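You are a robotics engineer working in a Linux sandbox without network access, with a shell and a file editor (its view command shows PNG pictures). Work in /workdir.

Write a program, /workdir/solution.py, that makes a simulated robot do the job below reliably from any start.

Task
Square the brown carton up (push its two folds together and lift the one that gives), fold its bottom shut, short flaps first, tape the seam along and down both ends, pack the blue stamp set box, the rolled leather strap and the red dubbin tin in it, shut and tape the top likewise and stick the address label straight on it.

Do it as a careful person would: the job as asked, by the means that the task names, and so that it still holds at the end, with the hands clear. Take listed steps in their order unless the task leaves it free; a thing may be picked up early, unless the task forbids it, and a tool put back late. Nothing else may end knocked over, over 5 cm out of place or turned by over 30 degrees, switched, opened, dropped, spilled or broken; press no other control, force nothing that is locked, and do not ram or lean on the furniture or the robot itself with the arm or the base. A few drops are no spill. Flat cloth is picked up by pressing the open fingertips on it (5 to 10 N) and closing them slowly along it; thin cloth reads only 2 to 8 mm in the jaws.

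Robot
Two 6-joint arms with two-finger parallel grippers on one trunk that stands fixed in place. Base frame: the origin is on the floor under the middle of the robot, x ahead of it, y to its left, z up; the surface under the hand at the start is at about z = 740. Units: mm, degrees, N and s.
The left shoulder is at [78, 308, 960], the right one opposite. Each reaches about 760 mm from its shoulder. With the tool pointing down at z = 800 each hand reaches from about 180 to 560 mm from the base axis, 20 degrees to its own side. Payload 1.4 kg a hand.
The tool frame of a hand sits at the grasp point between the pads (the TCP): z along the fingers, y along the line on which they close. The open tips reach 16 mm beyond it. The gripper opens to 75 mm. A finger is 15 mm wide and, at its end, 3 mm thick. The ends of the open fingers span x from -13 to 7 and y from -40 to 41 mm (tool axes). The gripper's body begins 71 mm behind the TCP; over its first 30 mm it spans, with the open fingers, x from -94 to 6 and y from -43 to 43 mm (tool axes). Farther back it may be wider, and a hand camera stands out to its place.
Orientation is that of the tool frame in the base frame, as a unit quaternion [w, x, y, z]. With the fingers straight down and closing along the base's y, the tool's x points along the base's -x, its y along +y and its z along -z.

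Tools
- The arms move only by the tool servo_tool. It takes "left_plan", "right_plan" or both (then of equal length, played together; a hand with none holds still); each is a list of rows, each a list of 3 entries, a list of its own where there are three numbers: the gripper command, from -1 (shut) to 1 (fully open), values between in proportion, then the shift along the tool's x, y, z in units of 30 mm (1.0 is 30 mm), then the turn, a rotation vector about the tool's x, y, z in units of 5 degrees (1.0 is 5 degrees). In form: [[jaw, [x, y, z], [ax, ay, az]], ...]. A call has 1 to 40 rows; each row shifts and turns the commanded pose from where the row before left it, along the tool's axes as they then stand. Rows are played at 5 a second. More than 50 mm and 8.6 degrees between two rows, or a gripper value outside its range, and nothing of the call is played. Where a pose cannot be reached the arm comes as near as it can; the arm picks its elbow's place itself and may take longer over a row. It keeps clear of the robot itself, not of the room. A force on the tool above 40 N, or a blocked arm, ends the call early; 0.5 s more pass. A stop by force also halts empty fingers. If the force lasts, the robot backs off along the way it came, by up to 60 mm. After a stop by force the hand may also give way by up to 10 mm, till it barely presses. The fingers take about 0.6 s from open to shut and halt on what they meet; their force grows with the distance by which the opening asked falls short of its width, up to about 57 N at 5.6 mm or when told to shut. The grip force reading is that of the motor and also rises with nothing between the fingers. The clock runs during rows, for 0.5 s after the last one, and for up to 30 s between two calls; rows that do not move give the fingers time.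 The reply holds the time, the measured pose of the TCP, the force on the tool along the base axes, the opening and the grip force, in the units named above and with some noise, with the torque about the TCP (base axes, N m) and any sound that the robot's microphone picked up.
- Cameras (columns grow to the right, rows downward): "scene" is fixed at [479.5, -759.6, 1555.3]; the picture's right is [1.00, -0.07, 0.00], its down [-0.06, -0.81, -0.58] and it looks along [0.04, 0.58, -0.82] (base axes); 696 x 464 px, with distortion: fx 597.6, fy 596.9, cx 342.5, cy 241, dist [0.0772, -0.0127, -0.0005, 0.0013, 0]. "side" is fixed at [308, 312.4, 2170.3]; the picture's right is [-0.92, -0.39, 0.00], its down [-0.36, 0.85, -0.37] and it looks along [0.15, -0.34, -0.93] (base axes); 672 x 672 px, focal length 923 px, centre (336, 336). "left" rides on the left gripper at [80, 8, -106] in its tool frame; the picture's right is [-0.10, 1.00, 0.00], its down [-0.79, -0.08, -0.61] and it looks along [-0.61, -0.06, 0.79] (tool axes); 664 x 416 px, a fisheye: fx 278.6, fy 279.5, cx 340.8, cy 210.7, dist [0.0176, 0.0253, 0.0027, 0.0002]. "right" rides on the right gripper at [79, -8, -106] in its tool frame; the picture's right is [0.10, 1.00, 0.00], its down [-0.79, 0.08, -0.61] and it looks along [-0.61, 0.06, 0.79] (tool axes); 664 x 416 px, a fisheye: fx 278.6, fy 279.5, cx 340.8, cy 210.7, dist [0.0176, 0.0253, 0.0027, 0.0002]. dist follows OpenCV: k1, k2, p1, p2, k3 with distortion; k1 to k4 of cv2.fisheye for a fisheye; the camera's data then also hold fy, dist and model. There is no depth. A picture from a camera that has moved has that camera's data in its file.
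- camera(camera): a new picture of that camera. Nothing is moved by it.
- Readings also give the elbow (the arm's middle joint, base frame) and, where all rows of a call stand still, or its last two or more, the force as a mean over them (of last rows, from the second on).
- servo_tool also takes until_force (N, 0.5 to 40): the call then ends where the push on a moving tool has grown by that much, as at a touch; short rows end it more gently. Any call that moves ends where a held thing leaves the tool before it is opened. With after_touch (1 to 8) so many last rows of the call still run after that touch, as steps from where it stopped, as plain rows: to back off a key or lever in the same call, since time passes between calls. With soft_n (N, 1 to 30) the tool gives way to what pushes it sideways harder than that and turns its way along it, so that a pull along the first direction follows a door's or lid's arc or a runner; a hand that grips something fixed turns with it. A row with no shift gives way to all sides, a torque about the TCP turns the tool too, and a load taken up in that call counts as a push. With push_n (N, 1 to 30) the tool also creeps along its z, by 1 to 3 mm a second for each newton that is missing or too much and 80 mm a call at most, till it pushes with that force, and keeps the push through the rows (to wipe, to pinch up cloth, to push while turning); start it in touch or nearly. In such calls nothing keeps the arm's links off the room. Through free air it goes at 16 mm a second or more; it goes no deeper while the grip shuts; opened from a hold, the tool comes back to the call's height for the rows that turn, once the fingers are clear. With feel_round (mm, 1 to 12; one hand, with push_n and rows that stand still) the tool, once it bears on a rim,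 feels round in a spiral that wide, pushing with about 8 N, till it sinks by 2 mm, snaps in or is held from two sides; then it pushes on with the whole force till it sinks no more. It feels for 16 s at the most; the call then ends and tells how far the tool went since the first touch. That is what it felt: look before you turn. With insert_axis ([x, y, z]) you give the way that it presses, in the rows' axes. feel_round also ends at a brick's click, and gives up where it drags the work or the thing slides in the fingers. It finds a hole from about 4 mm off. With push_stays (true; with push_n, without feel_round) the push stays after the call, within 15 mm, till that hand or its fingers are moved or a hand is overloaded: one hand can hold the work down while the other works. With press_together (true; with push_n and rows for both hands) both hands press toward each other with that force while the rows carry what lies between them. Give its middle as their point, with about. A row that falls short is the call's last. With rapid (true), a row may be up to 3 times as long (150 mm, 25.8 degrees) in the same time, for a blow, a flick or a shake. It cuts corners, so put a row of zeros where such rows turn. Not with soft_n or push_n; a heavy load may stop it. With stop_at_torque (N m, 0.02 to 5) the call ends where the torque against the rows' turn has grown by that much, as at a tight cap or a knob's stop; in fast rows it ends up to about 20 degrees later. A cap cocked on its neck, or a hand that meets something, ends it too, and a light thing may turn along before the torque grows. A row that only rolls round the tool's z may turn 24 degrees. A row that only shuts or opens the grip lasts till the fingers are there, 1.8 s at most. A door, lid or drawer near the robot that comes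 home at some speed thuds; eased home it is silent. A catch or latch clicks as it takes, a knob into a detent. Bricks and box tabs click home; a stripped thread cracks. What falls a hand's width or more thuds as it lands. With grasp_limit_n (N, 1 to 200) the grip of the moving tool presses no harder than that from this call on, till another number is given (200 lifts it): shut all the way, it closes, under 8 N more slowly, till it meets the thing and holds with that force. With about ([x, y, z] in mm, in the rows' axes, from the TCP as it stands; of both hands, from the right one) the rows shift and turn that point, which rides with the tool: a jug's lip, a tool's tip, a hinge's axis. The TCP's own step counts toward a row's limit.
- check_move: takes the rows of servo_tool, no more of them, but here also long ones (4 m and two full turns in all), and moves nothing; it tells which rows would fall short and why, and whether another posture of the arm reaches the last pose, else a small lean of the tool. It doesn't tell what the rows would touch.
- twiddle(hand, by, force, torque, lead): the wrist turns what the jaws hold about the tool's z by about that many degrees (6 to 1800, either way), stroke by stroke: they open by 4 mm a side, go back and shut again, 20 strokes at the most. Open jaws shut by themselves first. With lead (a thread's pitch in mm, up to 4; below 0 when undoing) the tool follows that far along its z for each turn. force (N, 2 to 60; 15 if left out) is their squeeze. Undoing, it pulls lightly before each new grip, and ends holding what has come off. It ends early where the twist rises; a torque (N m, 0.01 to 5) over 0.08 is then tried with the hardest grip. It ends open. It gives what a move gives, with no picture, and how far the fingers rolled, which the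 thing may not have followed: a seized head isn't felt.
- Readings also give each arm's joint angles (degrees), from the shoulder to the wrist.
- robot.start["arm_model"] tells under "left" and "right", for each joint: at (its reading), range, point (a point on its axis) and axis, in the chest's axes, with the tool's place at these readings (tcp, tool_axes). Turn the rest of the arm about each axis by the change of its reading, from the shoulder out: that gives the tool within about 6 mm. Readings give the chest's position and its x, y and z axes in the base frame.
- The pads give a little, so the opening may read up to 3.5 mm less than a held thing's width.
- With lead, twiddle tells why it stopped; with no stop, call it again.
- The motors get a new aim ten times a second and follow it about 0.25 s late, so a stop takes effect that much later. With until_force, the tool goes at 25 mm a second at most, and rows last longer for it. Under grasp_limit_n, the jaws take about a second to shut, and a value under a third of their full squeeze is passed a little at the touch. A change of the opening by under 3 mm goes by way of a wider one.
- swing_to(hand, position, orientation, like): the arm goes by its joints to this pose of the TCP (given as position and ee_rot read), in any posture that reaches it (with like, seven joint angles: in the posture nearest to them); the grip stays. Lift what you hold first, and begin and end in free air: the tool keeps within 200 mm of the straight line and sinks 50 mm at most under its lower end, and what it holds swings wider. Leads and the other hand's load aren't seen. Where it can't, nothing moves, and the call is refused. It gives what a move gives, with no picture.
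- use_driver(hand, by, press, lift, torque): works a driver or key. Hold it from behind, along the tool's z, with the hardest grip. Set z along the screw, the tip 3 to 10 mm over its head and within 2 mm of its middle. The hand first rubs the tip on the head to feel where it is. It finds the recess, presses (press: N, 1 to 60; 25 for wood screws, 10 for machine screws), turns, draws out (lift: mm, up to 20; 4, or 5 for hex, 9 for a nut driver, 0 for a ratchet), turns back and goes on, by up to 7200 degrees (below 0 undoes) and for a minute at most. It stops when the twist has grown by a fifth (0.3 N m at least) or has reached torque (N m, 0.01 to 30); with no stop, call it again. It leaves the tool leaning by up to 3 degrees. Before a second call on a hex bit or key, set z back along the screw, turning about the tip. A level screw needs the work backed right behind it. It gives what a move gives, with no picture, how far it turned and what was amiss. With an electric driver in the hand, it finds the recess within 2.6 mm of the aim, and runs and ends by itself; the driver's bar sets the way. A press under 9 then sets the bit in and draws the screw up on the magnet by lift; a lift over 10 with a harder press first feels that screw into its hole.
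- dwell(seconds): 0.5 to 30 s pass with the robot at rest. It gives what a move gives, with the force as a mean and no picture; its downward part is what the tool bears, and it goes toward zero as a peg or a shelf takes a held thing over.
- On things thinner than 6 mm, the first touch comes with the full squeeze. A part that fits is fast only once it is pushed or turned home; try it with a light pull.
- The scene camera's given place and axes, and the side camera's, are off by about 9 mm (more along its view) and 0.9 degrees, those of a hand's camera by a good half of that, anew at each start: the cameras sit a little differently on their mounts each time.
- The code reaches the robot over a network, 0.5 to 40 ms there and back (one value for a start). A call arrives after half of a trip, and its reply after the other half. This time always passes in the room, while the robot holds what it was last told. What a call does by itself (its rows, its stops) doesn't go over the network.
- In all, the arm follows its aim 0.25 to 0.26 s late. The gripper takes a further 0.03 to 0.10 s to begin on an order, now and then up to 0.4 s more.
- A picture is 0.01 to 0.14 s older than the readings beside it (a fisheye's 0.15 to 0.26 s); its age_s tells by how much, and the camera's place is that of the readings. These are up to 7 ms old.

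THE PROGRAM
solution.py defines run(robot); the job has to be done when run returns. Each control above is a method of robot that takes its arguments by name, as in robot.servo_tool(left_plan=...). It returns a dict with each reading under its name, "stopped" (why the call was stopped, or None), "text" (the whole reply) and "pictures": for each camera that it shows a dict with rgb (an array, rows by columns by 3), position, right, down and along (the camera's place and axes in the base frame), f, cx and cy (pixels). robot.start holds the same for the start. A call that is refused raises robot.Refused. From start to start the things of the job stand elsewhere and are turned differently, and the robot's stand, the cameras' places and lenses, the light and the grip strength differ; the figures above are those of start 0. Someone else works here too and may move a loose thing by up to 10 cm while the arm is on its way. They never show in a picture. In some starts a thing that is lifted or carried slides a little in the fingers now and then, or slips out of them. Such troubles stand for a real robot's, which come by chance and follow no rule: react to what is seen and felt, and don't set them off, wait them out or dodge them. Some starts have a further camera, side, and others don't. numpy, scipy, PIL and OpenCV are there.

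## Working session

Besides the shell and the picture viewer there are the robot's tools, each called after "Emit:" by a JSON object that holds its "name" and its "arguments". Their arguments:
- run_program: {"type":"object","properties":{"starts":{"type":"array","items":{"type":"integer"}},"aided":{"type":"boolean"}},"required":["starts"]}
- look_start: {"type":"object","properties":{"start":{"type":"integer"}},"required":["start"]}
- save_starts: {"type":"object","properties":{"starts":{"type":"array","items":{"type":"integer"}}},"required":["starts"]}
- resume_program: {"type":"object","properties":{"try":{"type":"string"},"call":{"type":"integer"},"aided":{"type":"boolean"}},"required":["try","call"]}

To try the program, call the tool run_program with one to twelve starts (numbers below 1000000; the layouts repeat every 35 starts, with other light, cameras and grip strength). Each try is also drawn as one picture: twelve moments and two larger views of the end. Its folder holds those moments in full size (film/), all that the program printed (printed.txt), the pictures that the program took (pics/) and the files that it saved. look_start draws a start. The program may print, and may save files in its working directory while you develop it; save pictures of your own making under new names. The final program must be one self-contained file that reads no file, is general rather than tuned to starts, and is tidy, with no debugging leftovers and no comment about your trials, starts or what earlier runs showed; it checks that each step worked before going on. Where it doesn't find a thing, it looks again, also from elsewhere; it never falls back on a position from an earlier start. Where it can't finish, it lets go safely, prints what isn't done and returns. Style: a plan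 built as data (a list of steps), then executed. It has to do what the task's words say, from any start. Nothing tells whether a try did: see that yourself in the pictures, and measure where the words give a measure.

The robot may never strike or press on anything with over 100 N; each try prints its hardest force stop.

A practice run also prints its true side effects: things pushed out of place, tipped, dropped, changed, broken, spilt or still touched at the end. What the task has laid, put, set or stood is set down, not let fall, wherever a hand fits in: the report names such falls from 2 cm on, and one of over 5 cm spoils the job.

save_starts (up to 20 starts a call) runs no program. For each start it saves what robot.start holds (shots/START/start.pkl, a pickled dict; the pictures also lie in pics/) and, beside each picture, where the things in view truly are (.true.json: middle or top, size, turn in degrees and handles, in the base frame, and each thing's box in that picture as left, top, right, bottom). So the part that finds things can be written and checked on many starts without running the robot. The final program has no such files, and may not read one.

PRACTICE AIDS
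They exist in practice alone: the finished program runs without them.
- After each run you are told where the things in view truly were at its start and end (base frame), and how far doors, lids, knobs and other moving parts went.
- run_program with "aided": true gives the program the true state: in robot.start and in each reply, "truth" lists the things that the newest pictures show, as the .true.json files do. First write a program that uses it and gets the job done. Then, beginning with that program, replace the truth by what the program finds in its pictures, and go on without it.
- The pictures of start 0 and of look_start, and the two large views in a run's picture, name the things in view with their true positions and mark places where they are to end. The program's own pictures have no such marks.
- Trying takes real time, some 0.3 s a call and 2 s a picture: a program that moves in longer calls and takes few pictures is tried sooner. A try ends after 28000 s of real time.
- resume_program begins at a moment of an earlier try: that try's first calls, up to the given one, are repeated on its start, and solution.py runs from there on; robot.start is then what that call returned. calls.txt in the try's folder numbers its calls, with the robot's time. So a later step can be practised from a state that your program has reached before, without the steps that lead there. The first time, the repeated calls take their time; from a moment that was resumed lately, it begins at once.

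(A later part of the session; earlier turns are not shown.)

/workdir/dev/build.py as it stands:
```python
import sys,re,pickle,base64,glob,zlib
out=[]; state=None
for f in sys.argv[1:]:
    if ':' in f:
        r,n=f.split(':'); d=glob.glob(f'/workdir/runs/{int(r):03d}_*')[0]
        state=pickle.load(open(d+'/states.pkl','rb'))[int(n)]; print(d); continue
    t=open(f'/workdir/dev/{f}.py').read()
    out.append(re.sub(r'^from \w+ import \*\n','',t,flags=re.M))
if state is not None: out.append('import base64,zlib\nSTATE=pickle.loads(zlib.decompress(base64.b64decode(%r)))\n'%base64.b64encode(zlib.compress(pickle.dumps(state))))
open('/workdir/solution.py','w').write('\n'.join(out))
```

View /workdir/v/a.png

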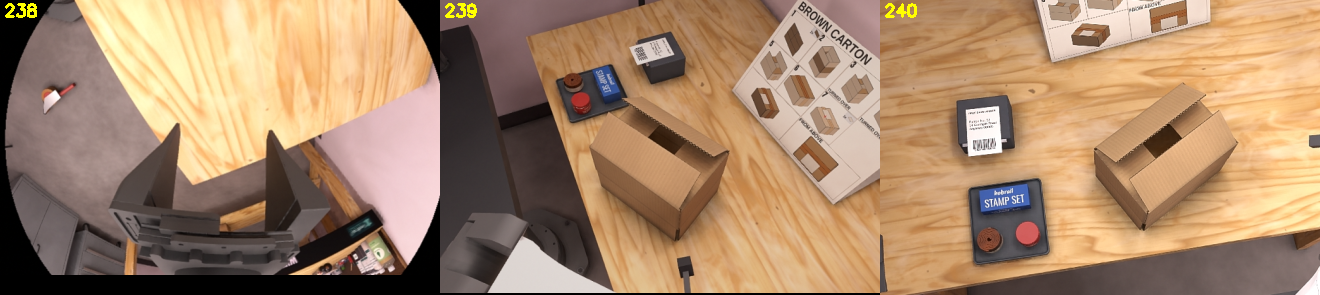

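```bash
cd /workdir && wc -l src/*.py && ls runs | tail -5
```

```text
   225 src/a_geo.py
    47 src/b_cam.py
    17 src/build.py
   306 src/c_rig.py
   115 src/d_cal.py
    60 src/dry.py
    35 src/dry_extra.py
   276 src/e_see.py
    10 src/ed.py
   527 src/f_job.py
   418 src/g_job.py
    78 src/h_plan.py
    20 src/lib.py
    15 src/mont.py
    22 src/o1.py
    17 src/o2.py
    12 src/o3.py
    16 src/o4.py
    15 src/o5.py
     8 src/o6.py
    22 src/opt.py
    20 src/show.py
    11 src/t1.py
    12 src/t2.py
    28 src/t3.py
    10 src/t4.py
     7 src/t5.py
    23 src/t6.py
    12 src/t7.py
    26 src/t_cal.py
    30 src/t_col.py
    15 src/t_col2.py
     6 src/t_gun.py
     9 src/t_hand.py
    17 src/t_lay.py
    24 src/t_orth.py
    24 src/t_see.py
     8 src/tp.py
    20 src/x_gun.py
    11 src/x_gun2.py
     5 src/x_hand.py
    19 src/x_lab.py
    23 src/x_lab2.py
     4 src/x_look.py
    22 src/x_self.py
    16 src/x_slip.py
    15 src/x_sq.py
     5 src/x_top.py
    88 src/z_dev.py
  2771 total
080_start8
081_start8
082_start8
083_start8
084_start8
```

```bash
cd /workdir && grep -n "^def \|^class " src/f_job.py && cat src/build.py
```

```text
22:class Job:
147:def survey(job):
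163:def clear_spot(job):
173:def upper_fold(angle):
185:def square_up(job):
193:def opening_paths(job, name, height):
223:def push_folds(job, name, height, force):
256:def lean_over(job, arc):
268:def put_carton(job, shape, destination, within=30):
279:def carrying_paths(job, shape, destination):
301:def carry_carton(job, shape, destination):
331:def handle_grasps():
338:def ways_to_gun(T, grasps):
344:def take_gun(job, grasps):
361:def hold_gun(job, grasp):
366:def seat_of_gun(view, tool):
389:def check_gun(job):
394:def lay_gun(job, T):
406:def toppled(T):
411:def has_room(job, T):
417:def gun_rests(job):
425:def topple_gun(job):
436:def drag_gun(job):
459:def move_gun(job, target):
476:def bring_gun(job, target):
491:def shove_carton(job, distance):
507:def make_room(job):
524:def return_gun(job):
# build.py [final] [from=RUN[.START]:STEP] [last=K] [trace=a-b] [film=scene,side] [retry=1]
import sys,re,pickle,base64,glob,zlib
A=dict(a.partition('=')[::2] for a in sys.argv[1:])
mods=['a_geo','b_cam','c_rig','d_cal','e_see','f_job','g_job','h_plan']+([] if 'final' in A else ['z_dev'])
t='\n\n'.join(re.sub(r'^from \w+ import \*\n','',open(f'/workdir/src/{m}.py').read(),flags=re.M) for m in mods)
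if 'exp' in A: t+='\n'+open(f"/workdir/src/x_{A['exp']}.py").read()+f"\nPLAN[{A['from'].split(':')[1]}:]=[('exp',exp)];TIDYING.clear()\n"
if 'final' not in A:
    state=None
    for before,what in (("    require(heard.count('rip') > 8","'rips',heard.count('rip'),heard.count('snap')"),("    return seen & ~taped","'tape',I(seen),I(taped)"),("    return (shows & ~job.behind","'packed',view.n,int(shows.sum()),int((shows & ~job.behind_carton(points, origin(view.T))).sum())"),
        ("    require(sureness > 0.42, 'the label is not","'label',round(float(sureness),2),I(change(np.eye(4),inv(field)@STUCK_LABEL.frame(place)))")):
        if before in t: t=t.replace(before,f"    print('  spy',{what})\n"+before)
        else: print('no spy',before)
    if 'from' in A:
        r,k=A['from'].split(':'); r,_,s=r.partition('.'); d=glob.glob(f'/workdir/runs/{int(r):03d}_start{s or "*"}')[0]
        n,b=pickle.load(open(d+'/states.pkl','rb'))[int(k)]; state=base64.b64encode(zlib.compress(b)); print('resume',d.split('/')[-1],n)
    t+=f"\nSTATE={state!r}\nLAST={A.get('last',99)}\nTRACE={tuple(map(int,A.get('trace','-1--1'.replace('-1--1','99-99')).split('-')))}\nFILM={A.get('film','')!r}\nRETRY={A.get('retry',0)}\n"
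open('/workdir/solution.py','w').write(t); compile(t,'solution.py','exec')
```

```bash
cd /workdir && cat src/f_job.py
```

```text
from e_see import *
# ---------------------------------------------------------------------------------------------- looking about

# Stops of the left and right hand: x, y, z, yaw, pitch, roll.
SURVEY = [((330, 200, 960, 0, 0, 0), (330, -330, 960, 0, 0, 0)), ((380, 200, 900, 0, 0, 45), (400, -300, 900, 0, 0, -45)),
          ((380, 220, 900, 0, 0, -50), (400, -300, 900, 0, 0, 60)), ((420, 280, 920, 25, 25, 0), (420, -130, 930, 35, 10, 0)),
          ((470, 220, 930, 0, 25, 0), (470, -230, 1000, 60, 35, 0)), ((480, 150, 900, 0, 45, 60), (500, -300, 920, 30, 35, -70)),
          ((400, 80, 930, -30, 10, 0), (480, -420, 920, -10, 25, 0)), ((480, -70, 950, -45, 35, 0), (330, -520, 950, -20, 0, 0)),
          ((450, -30, 920, -90, 30, 0), (380, -500, 920, -75, 30, 0)), ((440, -150, 990, -60, 45, 0), (440, -560, 940, -10, 22, 0)),
          ((480, -80, 960, -60, 40, -50), (400, -480, 880, 0, 0, 90))]
# Where a thing is sought when it is not where it was last seen: the middle and the reach of (x, y, yaw).
HAUNTS = {'flat carton': ((450, -130, 0), (200, 240, 35)), 'tape gun': ((500, -520, 10), (230, 260, 70)),
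          'label': ((570, 110, -10), (200, 240, 55)), 'tray': ((400, 120, 0), (200, 240, 30)),
          'stamp set box': ((440, 20, 0), (230, 380, 90)), 'dubbin tin': ((420, 20, 0), (230, 380, 0)),
          'leather strap': ((420, 20, 0), (230, 380, 0))}
WORK = np.array([475.0, -240, 27])  # where both hands reach all round the carton
TURNING = np.array([465.0, -275, 8])
PACKING = np.array([472.0, -274, 28])
SIGHT = turn(Y, 16) @ shift(-80, 0, 106)  # the tool, from a line of sight that passes the fingers


class Job:
    """The rig, and what is known about the things on the table."""

    def __init__(self, robot):
        self.rig = Rig(robot)
        self.left, self.right = self.rig.arms
        self.shapes, self.places = dict(SHAPES), {}
        self.guises = {name: [shape] for name, shape in dict(SHAPES, carton=OPENED).items()}  # how each thing may be lying
        self.holding, self.grasp, self.homes = {}, {}, {}

    def note(self, name, place, shape=None):
        self.shapes[name] = shape or self.shapes[name]
        self.places[name] = np.array(place, float)
        self.rig.room[name] = self.shapes[name].blocks(self.places[name])

    def frame(self, name):
        return self.shapes[name].frame(self.places[name])

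    def hold(self, arm, name, grasp, body):
        self.holding[arm], self.grasp[arm], arm.held = name, grasp, carry(inv(grasp), body)
        self.guises[name] = [SHAPES[name], *GUISES.get(name, ())]
        self.rig.room.pop(name, None)

    def let_go(self, arm):
        """Notes that what a hand held now lies under it."""
        name, T = self.holding.pop(arm), arm.here @ inv(self.grasp[arm])
        arm.held, arm.weight = NOTHING, NO_FORCE
        self.note(name, np.r_[origin(T)[:2], yaw_of(T)])

    def behind_carton(self, points, eyes):
        line = points[..., None, :] + unit(eyes - points)[..., None, :] * np.arange(20, 320, 12)[:, None]
        return off_blocks(vec(*np.moveaxis(line, -1, 0), 6), self.rig.room.get('carton', [])).min(-1) < 0

    def rest(self, arm):
        self.rig.travel(arm, shift(290, 400 if arm is self.left else -450, 980) @ aim(0, 10))

    def watch(self, arm, target, distance=260, slant=20, side=0 * Z, away_from=None):
        """Turns a hand's camera on a point: from near where the hand is, from one side, or from well away from a place."""
        yaw, pitch, roll, share = every(np.arange(-120, 121, 15), slant + np.array([0, -12, 12, 24]), (0, -40, 40), (1, 0.85, 1.2))
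        eyes = pose(target) @ aim(yaw, pitch, roll) @ shift(z=-distance * share)
        poses = eyes @ SIGHT
        cost = norm(arm.joints(poses) - arm.q) / 12 + np.abs(pitch - slant) / 4 + np.abs(share - 1) * 20
        cost += 30 * self.behind_carton(target, origin(eyes)) + 150 * (eyes[:, :3, 2] @ side)
        if away_from is not None:
            cost -= np.minimum(norm(origin(poses) - away_from), 200) / 8
        self.rig.travel(arm, poses[self.rig.choose(arm, poses[:, None], cost, opening=75)], None if arm.held.size else 75)

    def match(self, shape, views, guess, reach, tries):
        """Fits a shape in the views that show most of where it may be. Gives how sure the fit is, and the place."""
        def best(points):
            return sorted(views, key=lambda v: -np.multiply(*v.sample(v.open, points[None])).mean())[:6]
        if tries > 400:
            area = patch(*(guess[:2] + np.outer(np.linspace(-1, 1, 5), reach[:2])).T, TABLE + 30)
            guess, reach = shape.fit(best(area), guess, reach, tries), np.minimum(reach, 15)
        corners = shape.outline(guess)[:, 0]
        views = [v for v in best(corners) if isinstance(shape, Carton) or not self.behind_carton(corners.mean(0), origin(v.T))]
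        if not views:
            return 0, guess
        place = shape.fit(views, guess, reach)
        edges, colour = shape.evidence(place, views)
        return min(1.5 * edges, colour) if shape.marks else edges, place

    def search(self, name, views, guess, reach, tries=400, least=0.42):
        """Tells whether a thing is within reach of a guessed place, and notes where."""
        best = least
        for shape in self.guises[name]:
            sureness, place = self.match(shape, views, np.array(guess, float), np.array(reach, float), tries)
            if sureness > best:
                self.note(name, place, shape)
                best = sureness
            if best > 0.8:
                break
        return best > least

    def zones(self, name):
        """Where to seek a thing, the likeliest place first: a guess, a reach and a number of tries for each."""
        before = self.places.get(name)
        if name == 'carton':
            zones = [(before, (25, 25, 10, 12, 6, 6, 6, 6), 400), (before, (120, 120, 35, 12, 3, 3, 3, 3), 3000)]
            if self.shapes[name] is OPENED:
                return zones + [(np.r_[before[:3], 45, np.zeros(4)], (120, 150, 35, 45, 0, 0, 0, 0), 3000)]
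            return zones + [(before, (30, 30, 12, 6, 60, 60, 60, 60), 3000)]
        middle, wide = HAUNTS[name]
        spin = 180 if len(self.guises[name]) > 1 else wide[2]
        near = [(before, np.minimum(wide, (20, 20, 8)), 400), (before, (130, 130, spin), 3000)]
        return near * (before is not None) + [(middle, (*wide[:2], spin), 3000)]

    def find(self, name, arms, views=None):
        """Looks for a thing where it was, then wherever it may be, then from elsewhere. Tells how far it has moved."""
        before, zones = self.places.get(name), self.zones(name)
        for attempt in range(4):
            views = views or [study(v) for v in self.rig.look(*arms)]
            if any(self.search(name, views, *zone) for zone in zones):
                moved = self.places[name] - (self.places[name] if before is None else before)
                return norm(moved[:3] * [1, 1, 2])
            target = zones[-1 if attempt > 1 else 0][0][:2]
            for arm in arms if attempt < 3 else ():
                self.watch(arm, np.r_[target, TABLE + 40], 360, 30, away_from=origin(arm.goal))
            views = None
        raise Failed(f'the {name} is nowhere to be seen')

    def find_again(self, name):
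        """Looks for a thing if it has been lost."""
        if name not in self.rig.room:
            x, y, _ = self.places[name]
            arm = self.left if y > 0 else self.right
            self.watch(arm, vec(x, y, TABLE + 40), 300, 10)
            self.find(name, [arm])

    def approach(self, name, arms, go):
        """Lets go() bring the hands up to a thing until the thing proves to be still in its place. Gives what go() gives."""
        for _ in range(4):
            go()
            ready = [arm.goal for arm in arms]
            if self.find(name, arms) < 10 and all(arm.goal is T for arm, T in zip(arms, ready)):
                return go()
        raise Failed(f'the {name} keeps moving')

    def find_carton(self):
        for arm in self.rig.arms:
            self.watch(arm, origin(self.frame('carton')), 380, 45)
        self.find('carton', self.rig.arms)
        return self.places['carton']


def survey(job):
    rig, views = job.rig, []
    for number, stops in enumerate(SURVEY):
        ways = {arm: np.linspace(*arm.joints(np.array([arm.goal, shift(*stop[:3]) @ aim(*stop[3:])])), 6)[1:]
                for arm, stop in zip(rig.arms, stops)}
        rig.move({arm: arm.true_tool(q, arm.loads(), arm.flaws) for arm, q in ways.items()}, step=45)
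        views += rig.look(*rig.arms, fixed=number in (0, 8))
    support = calibrate(rig, views)
    require(np.median(support) > 60, 'the cameras do not agree')
    views = [study(v) for v in views]
    for name in HAUNTS:
        job.find(name, [job.right if HAUNTS[name][0][1] < 0 else job.left], views)


# ----------------------------------------------------------------------------------- squaring and turning over

def clear_spot(job):
    """Where the carton can be opened and leant over without touching anything, as near the work place as can be."""
    x, y, yaw = job.places['flat carton']
    spots = vec(*every(np.clip(x, 430, 480) + np.array([0, -20]), y - np.arange(40, 171, 10), np.clip(yaw + np.arange(-20, 21, 10), 0, 20)))
    leant = OPENED.outline(np.c_[spots, np.tile([-45, 0, 0, 0, 0], (len(spots), 1))]).reshape(len(spots), -1, 3)
    others = [b for name in HAUNTS if name != 'flat carton' for b in job.rig.room[name]]
    gaps = off_blocks(np.pad(leant, ((0, 0), (0, 0), (0, 1))), others).min(-1)
    return spots[np.argmax(np.minimum(gaps, 35) * 10 - norm((spots - WORK) * [1, 1, 3]))]


def upper_fold(angle):
    """Where the right fold is, from the middle of the wall on the table, when the end walls have risen by the angle."""
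    return shift(0, -(LONG - 2) - (2 * WIDE - 4) * cos(angle), 4 + (2 * WIDE - 4) * sin(angle))


# The end walls' angle, the share of the way to the clear spot, the fingertips' gap to the folds and their height over them,
# the right hand's lean away from the carton, and how far its finger reaches down past the fold.
OPENING = np.array([(2, 0, 12, 60, 25, 0), (2, 0, 12, 14, 25, 0), (2, 0, 11, 1, 25, 0), (2, 0, -2, 0, 25, 0), (9, 0, -3, 0, 25, 0),
                    (25, 0, -3, 0, 22, 0), (42, 0, -3, 0, 15, 0), (60, 0, -3, 0, 6, 1), (70, 0, -3, 2, 0, 2), (80, .5, -3, 2, -5, 3),
                    (90, 1, -3, 2, -10, 4), (93, 1, -2, 2, -25, 9), *((angle, 1, 0, 3, -38, 17) for angle in (95, 108, 122, 136))])


def square_up(job):
    for height, force in ((0, 22), (1.5, 23), (-1.5, 23), (3, 23), (0, 27)):
        if 'carton' in job.places and job.find_carton()[3] < 13:
            return
        push_folds(job, 'carton' if 'carton' in job.places else 'flat carton', height, force)
    raise Failed('the carton does not stay square')


def opening_paths(job, name, height):
    """Each hand's way and opening. A flat fold gives only if it is pushed right between its layers, so one fingertip
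    pushes while the other slides on the table and sets the height. As the right fold rises, the finger rolls over it."""
    rig, (angle, share, gap, lift, lean, depth) = job.rig, OPENING.T
    start = job.places[name][:3].copy()
    if name == 'carton':
        start[:2], ajar = origin(OPENED.parts(job.places[name])[NEAR])[:2], 90 - job.places[name][3]
        if ajar > 4.5:
            angle, lean, depth = np.maximum(angle, ajar), np.minimum(lean, 6), np.maximum(depth, 12)
    x, y, yaw = (start + np.outer(share, clear_spot(job) - start)).T
    more, pitch, twist = (a[:, None] for a in every((0, -6, 7, -11), (12, 22, 32, 42, 50), (0, 15, 30, -15, -30)))
    cost = (np.abs(more) * 1.5 + pitch / 3 + np.maximum(twist / 4, -twist))[:, 0]
    feeder = [(T, halves + 12) for T, halves in rig.room['label']]
    flap = [block(spot(x, y, TABLE, yaw) @ upper_fold(angle), (-145, -5, -10), (-60, 245, 12))]
    risen = np.clip((OPENING[:, 0] - 42) / 48, 0, 1)  # once the right hand is up over the tape gun, it straightens
    hands = {job.left: (-1, shift(0, LONG - 2 + gap, 4 + lift + 6 * (OPENING[:, 0] > 65)), 37, 0, 4, 0, feeder),
             job.right: (1, shift(0, -gap, height + lift) @ upper_fold(angle), lean, depth, 10 + height, risen, flap)}
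    ways, openings = {}, {}
    for arm, (side, fold, lean, depth, level, straight, frail) in hands.items():
        axes = (turn(X, side * (lean + more * (1 - straight))) @ shift(0, -0.3 * depth, -depth)
                @ aim(-side * twist * (1 - straight), pitch + (20 - pitch) * straight))
        ahead, higher, slope = side * axes[:, :1, 1, 0], axes[:, :1, 2, 0], np.abs(axes[:, :1, 2, 1])
        corner = np.clip(ahead * 100, -7.5, 7.5)  # of the fingertip's edge, the point that meets the fold first
        spans = np.clip((level - higher * corner - 7.5 * np.abs(higher)) / (slope + 1e-9), 6, 40 if np.min(depth) == 0 else 6)
        paths = spot(x, y, TABLE, yaw) @ fold @ axes @ shift(-corner, -side * spans / 2) @ BY_TIP
        best = rig.choose(arm, paths, cost, opening=spans[0, 0] - 6, touching=4, graze=8, ignore=[name], also=frail, other=NOTHING)
        ways[arm], openings[arm] = paths[best], spans[best, 0] - 6
    return ways, openings


def push_folds(job, name, height, force):
    """Pushes the folds together, and lifts the right one if it gives."""
    rig, left, right = job.rig, job.left, job.right

    def come():
        ways, openings = opening_paths(job, name, height)
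        for arm in rig.arms:
            rig.travel(arm, ways[arm][0], openings[arm])
        return ways

    def go(part, push, left_down, right_down, step):
        """Tells by how much the hands are too far apart: they are held back unless the fold gives."""
        pushes = {left: -0.7 * push * along - left_down * Z, right: push * along - right_down * Z}
        rig.move({arm: path[part] for arm, path in ways.items()}, pushes, step=step)
        return (change(left.goal, left.here) - change(right.goal, right.here))[:3] @ along
    ways = job.approach(name, rig.arms, come)
    along = job.frame(name)[:3, 1]
    if name == 'flat carton':
        del rig.room[name]
        job.note('carton', np.r_[apply(job.frame(name), -WIDE * Y)[:2], job.places[name][2], 88, np.zeros(4)], OPENED)
    rig.move({arm: path[1] for arm, path in ways.items()}, step=25, settle=1)
    rig.move({arm: path[2] for arm, path in ways.items()}, step=6, settle=1)
    apart = [go(*part) for part in ((3, 5, 4, 4, 3), (3, force, 9, 1, 4), (4, force, 9, 0, 4), (4, 7, 6, 0, 4), (slice(5, 7), 7, 6, 0, 8))]
    if min(apart) < -25 or apart[-1] > apart[1] + 12:
        go(slice(5, 2, -1), 2, 4, 0, 8)
        go(slice(2, None, -1), 0, 0, 0, 15)
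        return
    go(7, 4, 4, 0, 8)
    go(slice(8, 13), 3, 0, 2, 10)
    job.note('carton', np.r_[clear_spot(job), np.zeros(5)])
    lean_over(job, ways[right][12:])


def lean_over(job, arc):
    """Bearing on the upper fold, bends the end walls well past upright, so that they spring back to square."""
    rig, left, right = job.rig, job.left, job.right
    along = job.frame('carton')[:3, 1]
    rig.move({}, {right: 2.5 * along - 7 * Z})
    rig.move({left: [pose(30 * along + 25 * Z) @ left.goal, pose(170 * along + 100 * Z) @ left.goal]}, {left: 0 * Z}, step=30)
    rig.move({right: arc[1:]}, step=10)
    rig.wait(5)
    rig.move({right: arc[-2::-1]}, {right: -1 * Z}, step=14)
    rig.move({right: pose(25 * Z - 45 * along) @ arc[0]}, {right: 0 * Z})


def put_carton(job, shape, destination, within=30):
    """Sees to it that the carton lies this way up at about this place."""
    place = job.find_carton()
    if job.shapes['carton'] is not shape or norm((place[:3] - destination) * [1, 1, 3]) > within:
        carry_carton(job, shape, destination)
        place = job.find_carton()
    require(job.shapes['carton'] is shape, 'the carton has not turned over')
    job.guises['carton'] = [shape]
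    require(norm((place[:3] - destination) * [1, 1, 3]) <= within, 'the carton is not in its place')


def carrying_paths(job, shape, destination):
    """The ways of both hands, and of the middles of the end walls that they squeeze."""
    rig, left, right = job.rig, job.left, job.right
    carton, place = job.shapes['carton'], job.places['carton']
    angle, lift, out, back, gap = np.array([
        (0, 0, 0, 0, 25), (0, 0, 0, 0, 10), (0, 0, 0, 0, 0), (0, 16, 0, 0, 0), (0, 18, .5, 0, 0), (0, 18, 1, 0, 0),
        *((angle, 18, 1, 0, 0) for angle in range(15, 91, 15)), (90, 18, 1, .5, 0), (90, 16, 1, 1, 0), (90, 1, 1, 1, 0),
        (90, 1, 1, 1, 3), (90, 1, 1, 1, 25)]).T
    angle, midway = (0 * angle, (place[:3] + destination) / 2) if shape is carton else (angle, TURNING)
    points = apply(inv(carton.frame(place)), carton.outline(place).reshape(-1, 3))
    x, y, yaw = (place[:3] + np.outer(out, midway - place[:3]) + np.outer(back, destination - midway)).T
    frames = spot(x, y, TABLE + lift - apply(turn(Y, angle), points)[..., 2].min(-1), yaw) @ turn(Y, angle)
    walls = frames @ inv(carton.frame(place)) @ carton.parts(place)[[1, 3], None] @ shift(2 + gap)
    spin, tilt = every(np.arange(0, 360, 10), (15, 25, 35, 42))
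    around, lean = (a[:, None] for a in every(np.arange(-10, 81, 10), (32, 29, 26)))
    pivots = turn(Y, -around) @ turn(X, lean - 0.5 * (yaw - TURNING[2])) @ aim() @ shift(2, -40, -15)
    ways = {left: walls[0] @ (turn(X, spin) @ aim(180, 90 - tilt) @ BY_TIP)[:, None], right: pose(origin(walls[1])) @ turn(Z, yaw) @ pivots}
    costs, swept = {left: tilt / 4, right: -2 * lean[:, 0]}, [block(frames, points.min(0), points.max(0))]
    context = dict(opening=75, touching=14, ignore=['carton'], also=swept, other=NOTHING)
    return {arm: T[rig.choose(arm, T, costs[arm], **context)] for arm, T in ways.items()}, origin(walls)


def carry_carton(job, shape, destination):
    """Lifts the carton by its end walls and sets it down, if need be a quarter turn on, with its near side up.

    The left hand's two fingertips turn it; one of the right hand's is the pivot.
    """
    rig, left, right = job.rig, job.left, job.right

    def come():
        paths, walls = carrying_paths(job, shape, destination)
        for arm, path in paths.items():
            rig.travel(arm, path[0], 75)
        return paths, walls
    paths, walls = job.approach('carton', rig.arms, come)
    carton, place = job.shapes['carton'], job.places['carton']
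    job.guises['carton'] = list({carton, shape})
    for first, last, force, step in ((1, 2, 0, 12), (2, 3, 0, 4), (2, 3, 12, 4), (3, 12, 12, 10), (12, 15, 12, 9), (15, 16, 0, 1), (16, 17, 0, 12)):
        inward = force * unit(walls[1, last - 1] - walls[0, last - 1])
        rig.move({arm: path[first:last] for arm, path in paths.items()}, {left: inward, right: -inward}, step=step, settle=first == 1)
    job.note('carton', np.r_[destination, place[3], place[4:] * (shape is carton)], shape)


# ------------------------------------------------------------------------------------------------ the tape gun

ROLLER = np.array([142.0, -51, 0])
GUN_BALLS = np.array([(x, -16, 0, 17) for x in range(-140, -30, 25)] + [(*p, 30) for p in circle(26, 0, 37, 11, 6)]
                     + [(105, -30, -10, 18), (140, -48, 14, 14), (140, -48, -14, 14)], float)
TAPING_GRASPS = shift(-42, -16.5, 0) @ aim(0, np.array([15]), 180)
GUN_STAND = spot(385, -605, 769, 42) @ shift(42, 16.5)


def handle_grasps():
    """Grasps on the handle from all sides, the best first."""
    along, pitch, roll, slant, side = every((0, 20, 55, -22), np.arange(-60, 61, 12), (0, 180), (0, 12, -12), (0, 90, 180, 270))
    grasps = shift(-64 - along, -16.5) @ turn(X, side + slant) @ aim(0, pitch, roll)
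    return grasps[np.argsort(np.maximum(0.3 * along, -along) + 0.6 * np.abs(pitch - 1) + roll / 10 + 3 * np.abs(slant))]


def ways_to_gun(T, grasps):
    """The ways in to grasps on the gun as it lies at T, and what the hand must keep clear of."""
    head = [block(T[..., None, :, :], *GUN_BOUNDS[k:k + 2]) for k in (2, 4, 6)]
    return (T @ grasps)[..., None, :, :] @ shift(z=np.array([-75, -30, 0])), dict(opening=50, ignore=['tape gun'], also=head)


def take_gun(job, grasps):
    rig, arm = job.rig, job.right

    def come():
        paths, context = ways_to_gun(job.frame('tape gun'), grasps)
        path = paths[rig.choose(arm, paths, np.arange(len(grasps)) * 30, **context)]
        rig.travel(arm, path[0], 60)
        return path
    path = job.approach('tape gun', [arm], come)
    rig.move({arm: path[1:]}, step=20, settle=2)
    rig.jaws({arm: 0})
    require(15 < arm.width < 40, 'the tape gun is not in the hand')
    hold_gun(job, inv(job.frame('tape gun')) @ path[-1])
    job.homes.setdefault('tape gun', job.frame('tape gun'))
    rig.move({arm: shift(z=45) @ arm.goal}, step=10)


def hold_gun(job, grasp):
    job.hold(job.right, 'tape gun', grasp, GUN_BALLS)
    job.right.weight = -4.2 * Z, apply(inv(grasp), (15, 0, 0))


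def seat_of_gun(view, tool):
    """The taping grasp as it now is, from the outline of the red disc in the tape roll."""
    view.arms = NOTHING
    red = cv2.morphologyEx((study(view).colours['red'] > 0).astype(np.uint8), cv2.MORPH_OPEN, np.ones((7, 7)))
    outlines = cv2.findContours(red, cv2.RETR_EXTERNAL, cv2.CHAIN_APPROX_NONE)[0]
    require(outlines, 'the tape gun is not in the hand')
    disc, slid = cv2.convexHull(max(outlines, key=cv2.contourArea)), np.zeros(4)

    def grasp(x):
        return TAPING_GRASPS[0] @ shift(*x[:3]) @ turn(Y, x[3])

    def pixels(x):
        return view.project(apply(tool @ inv(grasp(x)), circle(37, 23.5, 37, 11, 60)))[0]

    def misfit(x):
        return np.r_[[cv2.pointPolygonTest(disc, tuple(uv), True) for uv in pixels(x)[shown]], x / (5, 1.5, 1, 8)]
    for _ in range(3):
        shown = pixels(slid)[:, 1] > 12
        slid = least_squares(lambda x: misfit(x - 100), slid + 100, loss='soft_l1', diff_step=1e-3).x - 100
    require(shown.sum() > 10 and np.median(np.abs(misfit(slid))) < 2, 'the tape gun sits askew')
    return grasp(slid)


def check_gun(job):
    arm = job.right
    hold_gun(job, seat_of_gun(job.rig.look(arm, fixed=False)[0], arm.here))


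def lay_gun(job, T):
    rig, arm = job.rig, job.right
    down = T @ job.grasp[arm]
    rig.travel(arm, shift(z=45) @ down, step=30, settle=1)
    rig.move({arm: shift(z=1) @ down}, step=8)
    require(arm.width > 15, 'the tape gun has slipped out')
    job.shapes['tape gun'] = max(job.guises['tape gun'], key=lambda shape: shape.tilt[2, :3] @ T[2, :3])
    job.let_go(arm)
    rig.jaws({arm: 50})
    rig.move({arm: down @ shift(z=-70)}, step=20)


def toppled(T):
    """Where a gun that stands on its edge comes to lie when it is tipped onto the right side."""
    return spot(*(origin(T) - 75 * T[..., :3, 2])[..., :2].T, 769, yaw_of(T))


def has_room(job, T):
    """Whether the gun would be well on the table there, and clear of the carton."""
    clear = off_blocks(carry(T, GUN_BALLS), job.rig.room['carton']).min(-1) > 25
    return clear & (np.abs(origin(T)[..., :2] - (495, -540)) < (105, 110)).all(-1)


def gun_rests(job):
    """Free places for the gun on its way: lying, and standing on its edge."""
    places = vec(*every((440, 470, 500, 530), (-600, -560, -520), np.arange(0, 360, 20)))
    lying, standing = SHAPES['tape gun'].frame(places), GUISES['tape gun'][0].frame(places)
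    standing = standing[has_room(job, standing) & has_room(job, toppled(standing))]
    return lying[has_room(job, lying)], standing, shift(z=7) @ standing @ turn(X, -8)


def topple_gun(job):
    rig, arm, T = job.rig, job.right, job.frame('tape gun')
    tips = pose(apply(T, (37, 11, 0)) + 38 * Z + np.outer([60, -35], T[:3, 2]))
    paths = tips @ (aim(*every(np.arange(-90, 91, 30), (10, 25, 40), (0, 90, -90))) @ BY_TIP)[:, None]
    path = paths[rig.choose(arm, paths, 40 * paths[:, 0, :3, 2] @ (T[:3, 2] + Z), opening=0, ignore=['tape gun'])]
    rig.travel(arm, path[0], 0, settle=1)
    rig.move({arm: path[1]}, step=6)
    job.note('tape gun', np.r_[origin(toppled(T))[:2], yaw_of(T)], SHAPES['tape gun'])
    job.watch(arm, origin(toppled(T)))


def drag_gun(job):
    """Pulls the gun nearer by its roller or, if that is down on the table, by its roll."""
    rig, arm, T = job.rig, job.right, job.frame('tape gun')
    around, lean, roll, veer = every(np.arange(0, 360, 10), (0, 15, -15), (0, 180), (0, 25, 50))
    hub, radius = (ROLLER, 0) if T[2, 1] < 0 else ((37, 11, 0), 46)
    if abs(T[2, 2]) < 0.5:
        grasps = T @ pose(hub) @ turn(Z, around) @ shift(radius) @ aim(180, 90 + lean, roll + 90)
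    else:
        grasps = pose(apply(T, ROLLER) + 12 * Z) @ aim(around, 35 + lean, roll)
    way = heading(origin(GUN_STAND) - origin(T)) + veer
    stops = pose(vec(100 * cos(way), 100 * sin(way), 3)[:, None] * [[0], [0], [1], [1]])
    paths = stops @ grasps[:, None] @ shift(z=np.array([-50, 0, 0, -50]))
    own = rig.gaps(arm, arm.joints(paths[:, :2]), 75, touching=6).min((1, 2))
    path = paths[rig.choose(arm, paths, np.abs(lean) / 2 + veer / 5 - 5 * np.minimum(own + 8, 0), opening=75, ignore=['tape gun'])]
    rig.travel(arm, path[0], 75, settle=2)
    rig.move({arm: path[1]}, settle=1)
    rig.jaws({arm: 0}, force=20)
    rig.move({arm: path[2]}, step=8)
    rig.jaws({arm: 75})
    rig.move({arm: path[3]})
    job.note('tape gun', job.places['tape gun'] + change(path[1], path[2])[:3] * [1, 1, 0])


def move_gun(job, target):
    """Lays the gun down at the target or, if one grasp will not do, on the way there."""
    rig, arm = job.rig, job.right
    paths, context = ways_to_gun(job.frame('tape gun'), handle_grasps())
    ease = rig.rate(arm, np.concatenate([paths, shift(z=45) @ paths[:, -1:]], 1), **context)
    grasps = handle_grasps()[ease > np.clip(ease.max() - 5, -6, 2)][:40]
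    for rests in (target[None], *gun_rests(job)):
        down = (rests[:, None] @ grasps)[:, :, None]
        ease = rig.rate(arm, np.concatenate([down, shift(z=45) @ down, down @ shift(z=-70)], 2), opening=50, ignore=['tape gun'])
        if (ease > 2).any():
            merit = np.where(ease > 2, np.minimum(ease, 10) - 2 * np.arange(len(grasps)), -np.inf).max(1)
            best = np.argmax(merit - np.abs(wrap(yaw_of(rests) - yaw_of(target))) / 5)
            take_gun(job, grasps[ease[best] > 2])
            return lay_gun(job, rests[best])
    drag_gun(job)


def bring_gun(job, target):
    """Gets the gun to the target from wherever it lies or has fallen."""
    for _ in range(7):
        job.find_again('tape gun')
        T = job.frame('tape gun')
        if norm(change(T, target) * [1, 1, 1, 2, 2, 2]) < 25:
            return
        if abs(T[2, 2]) < 0.5 and has_room(job, toppled(T)):
            topple_gun(job)
        else:
            move_gun(job, target)
        job.find('tape gun', [job.right])
    raise Failed('the tape gun does not stay where it is laid')


def shove_carton(job, distance):
    """Pushes the carton along its seam by the right end wall, and turns it toward the way that it stands for work."""
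    rig, right, box = job.rig, job.right, job.frame('carton')
    swing = np.clip(WORK[2] - yaw_of(box), -distance / 5, distance / 5)
    boxes = box @ shift(y=distance * np.array([0, 0, 1, 1])) @ turn(Z, swing * np.array([0, 0, 1, 1]))
    lean, pitch = (a[:, None] for a in every((0, 15, 30, 45), (0, 12, 25)))
    paths = boxes @ shift(0, -LONG - np.array([30, 7, 7, 36]), 38 - 40 * sin(lean)) @ turn(Y, -lean) @ aim(90, pitch, 180) @ BY_TIP
    panels = [(boxes @ inv(box) @ T, halves) for T, halves in rig.room['carton']]
    path = paths[rig.choose(right, paths, lean[:, 0] / 3, opening=75, touching=14, graze=12, ignore=['carton'], also=panels, other=NOTHING)]
    job.rest(job.left)
    rig.travel(right, path[0], 75, settle=1)
    rig.move({right: path[1:3]}, {right: 2.5 * box[:3, 1]}, step=8)
    rig.move({right: path[3]}, {right: NO_FORCE})
    job.note('carton', np.r_[origin(boxes[-1])[:2], yaw_of(boxes[-1]), job.places['carton'][3:]])


def make_room(job):
    """Moves the shut carton until both hands reach all of its top and the tape gun's own place is free."""
    room, distances = job.rig.room, np.arange(0, 200, 10)
    for _ in range(4):
        job.find_carton()
        box = job.frame('carton')
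        ways = pose(np.outer(distances, box[:3, 1]))
        gaps = off_blocks(carry(inv(ways) @ job.homes['tape gun'], GUN_BALLS), room['carton']).min(-1)
        walls = carry(ways @ box, np.pad(rim(WIDE, LONG, -45).reshape(-1, 3), ((0, 0), (0, 1))))
        beyond = off_blocks(walls, room['tray'] + room['label']).min(-1)
        distance = distances[np.argmax(np.minimum(gaps, 50) + np.minimum(origin(ways @ box)[:, 1], -225) + 5 * np.minimum(beyond, 20))]
        if distance <= 20:
            return
        shove_carton(job, distance)
    raise Failed('the carton does not slide')


def return_gun(job):
    for home in job.homes.values():
        require(off_blocks(carry(home, GUN_BALLS), job.rig.room['carton']).min() > 10, 'the carton is in the way')
        bring_gun(job, home)
```

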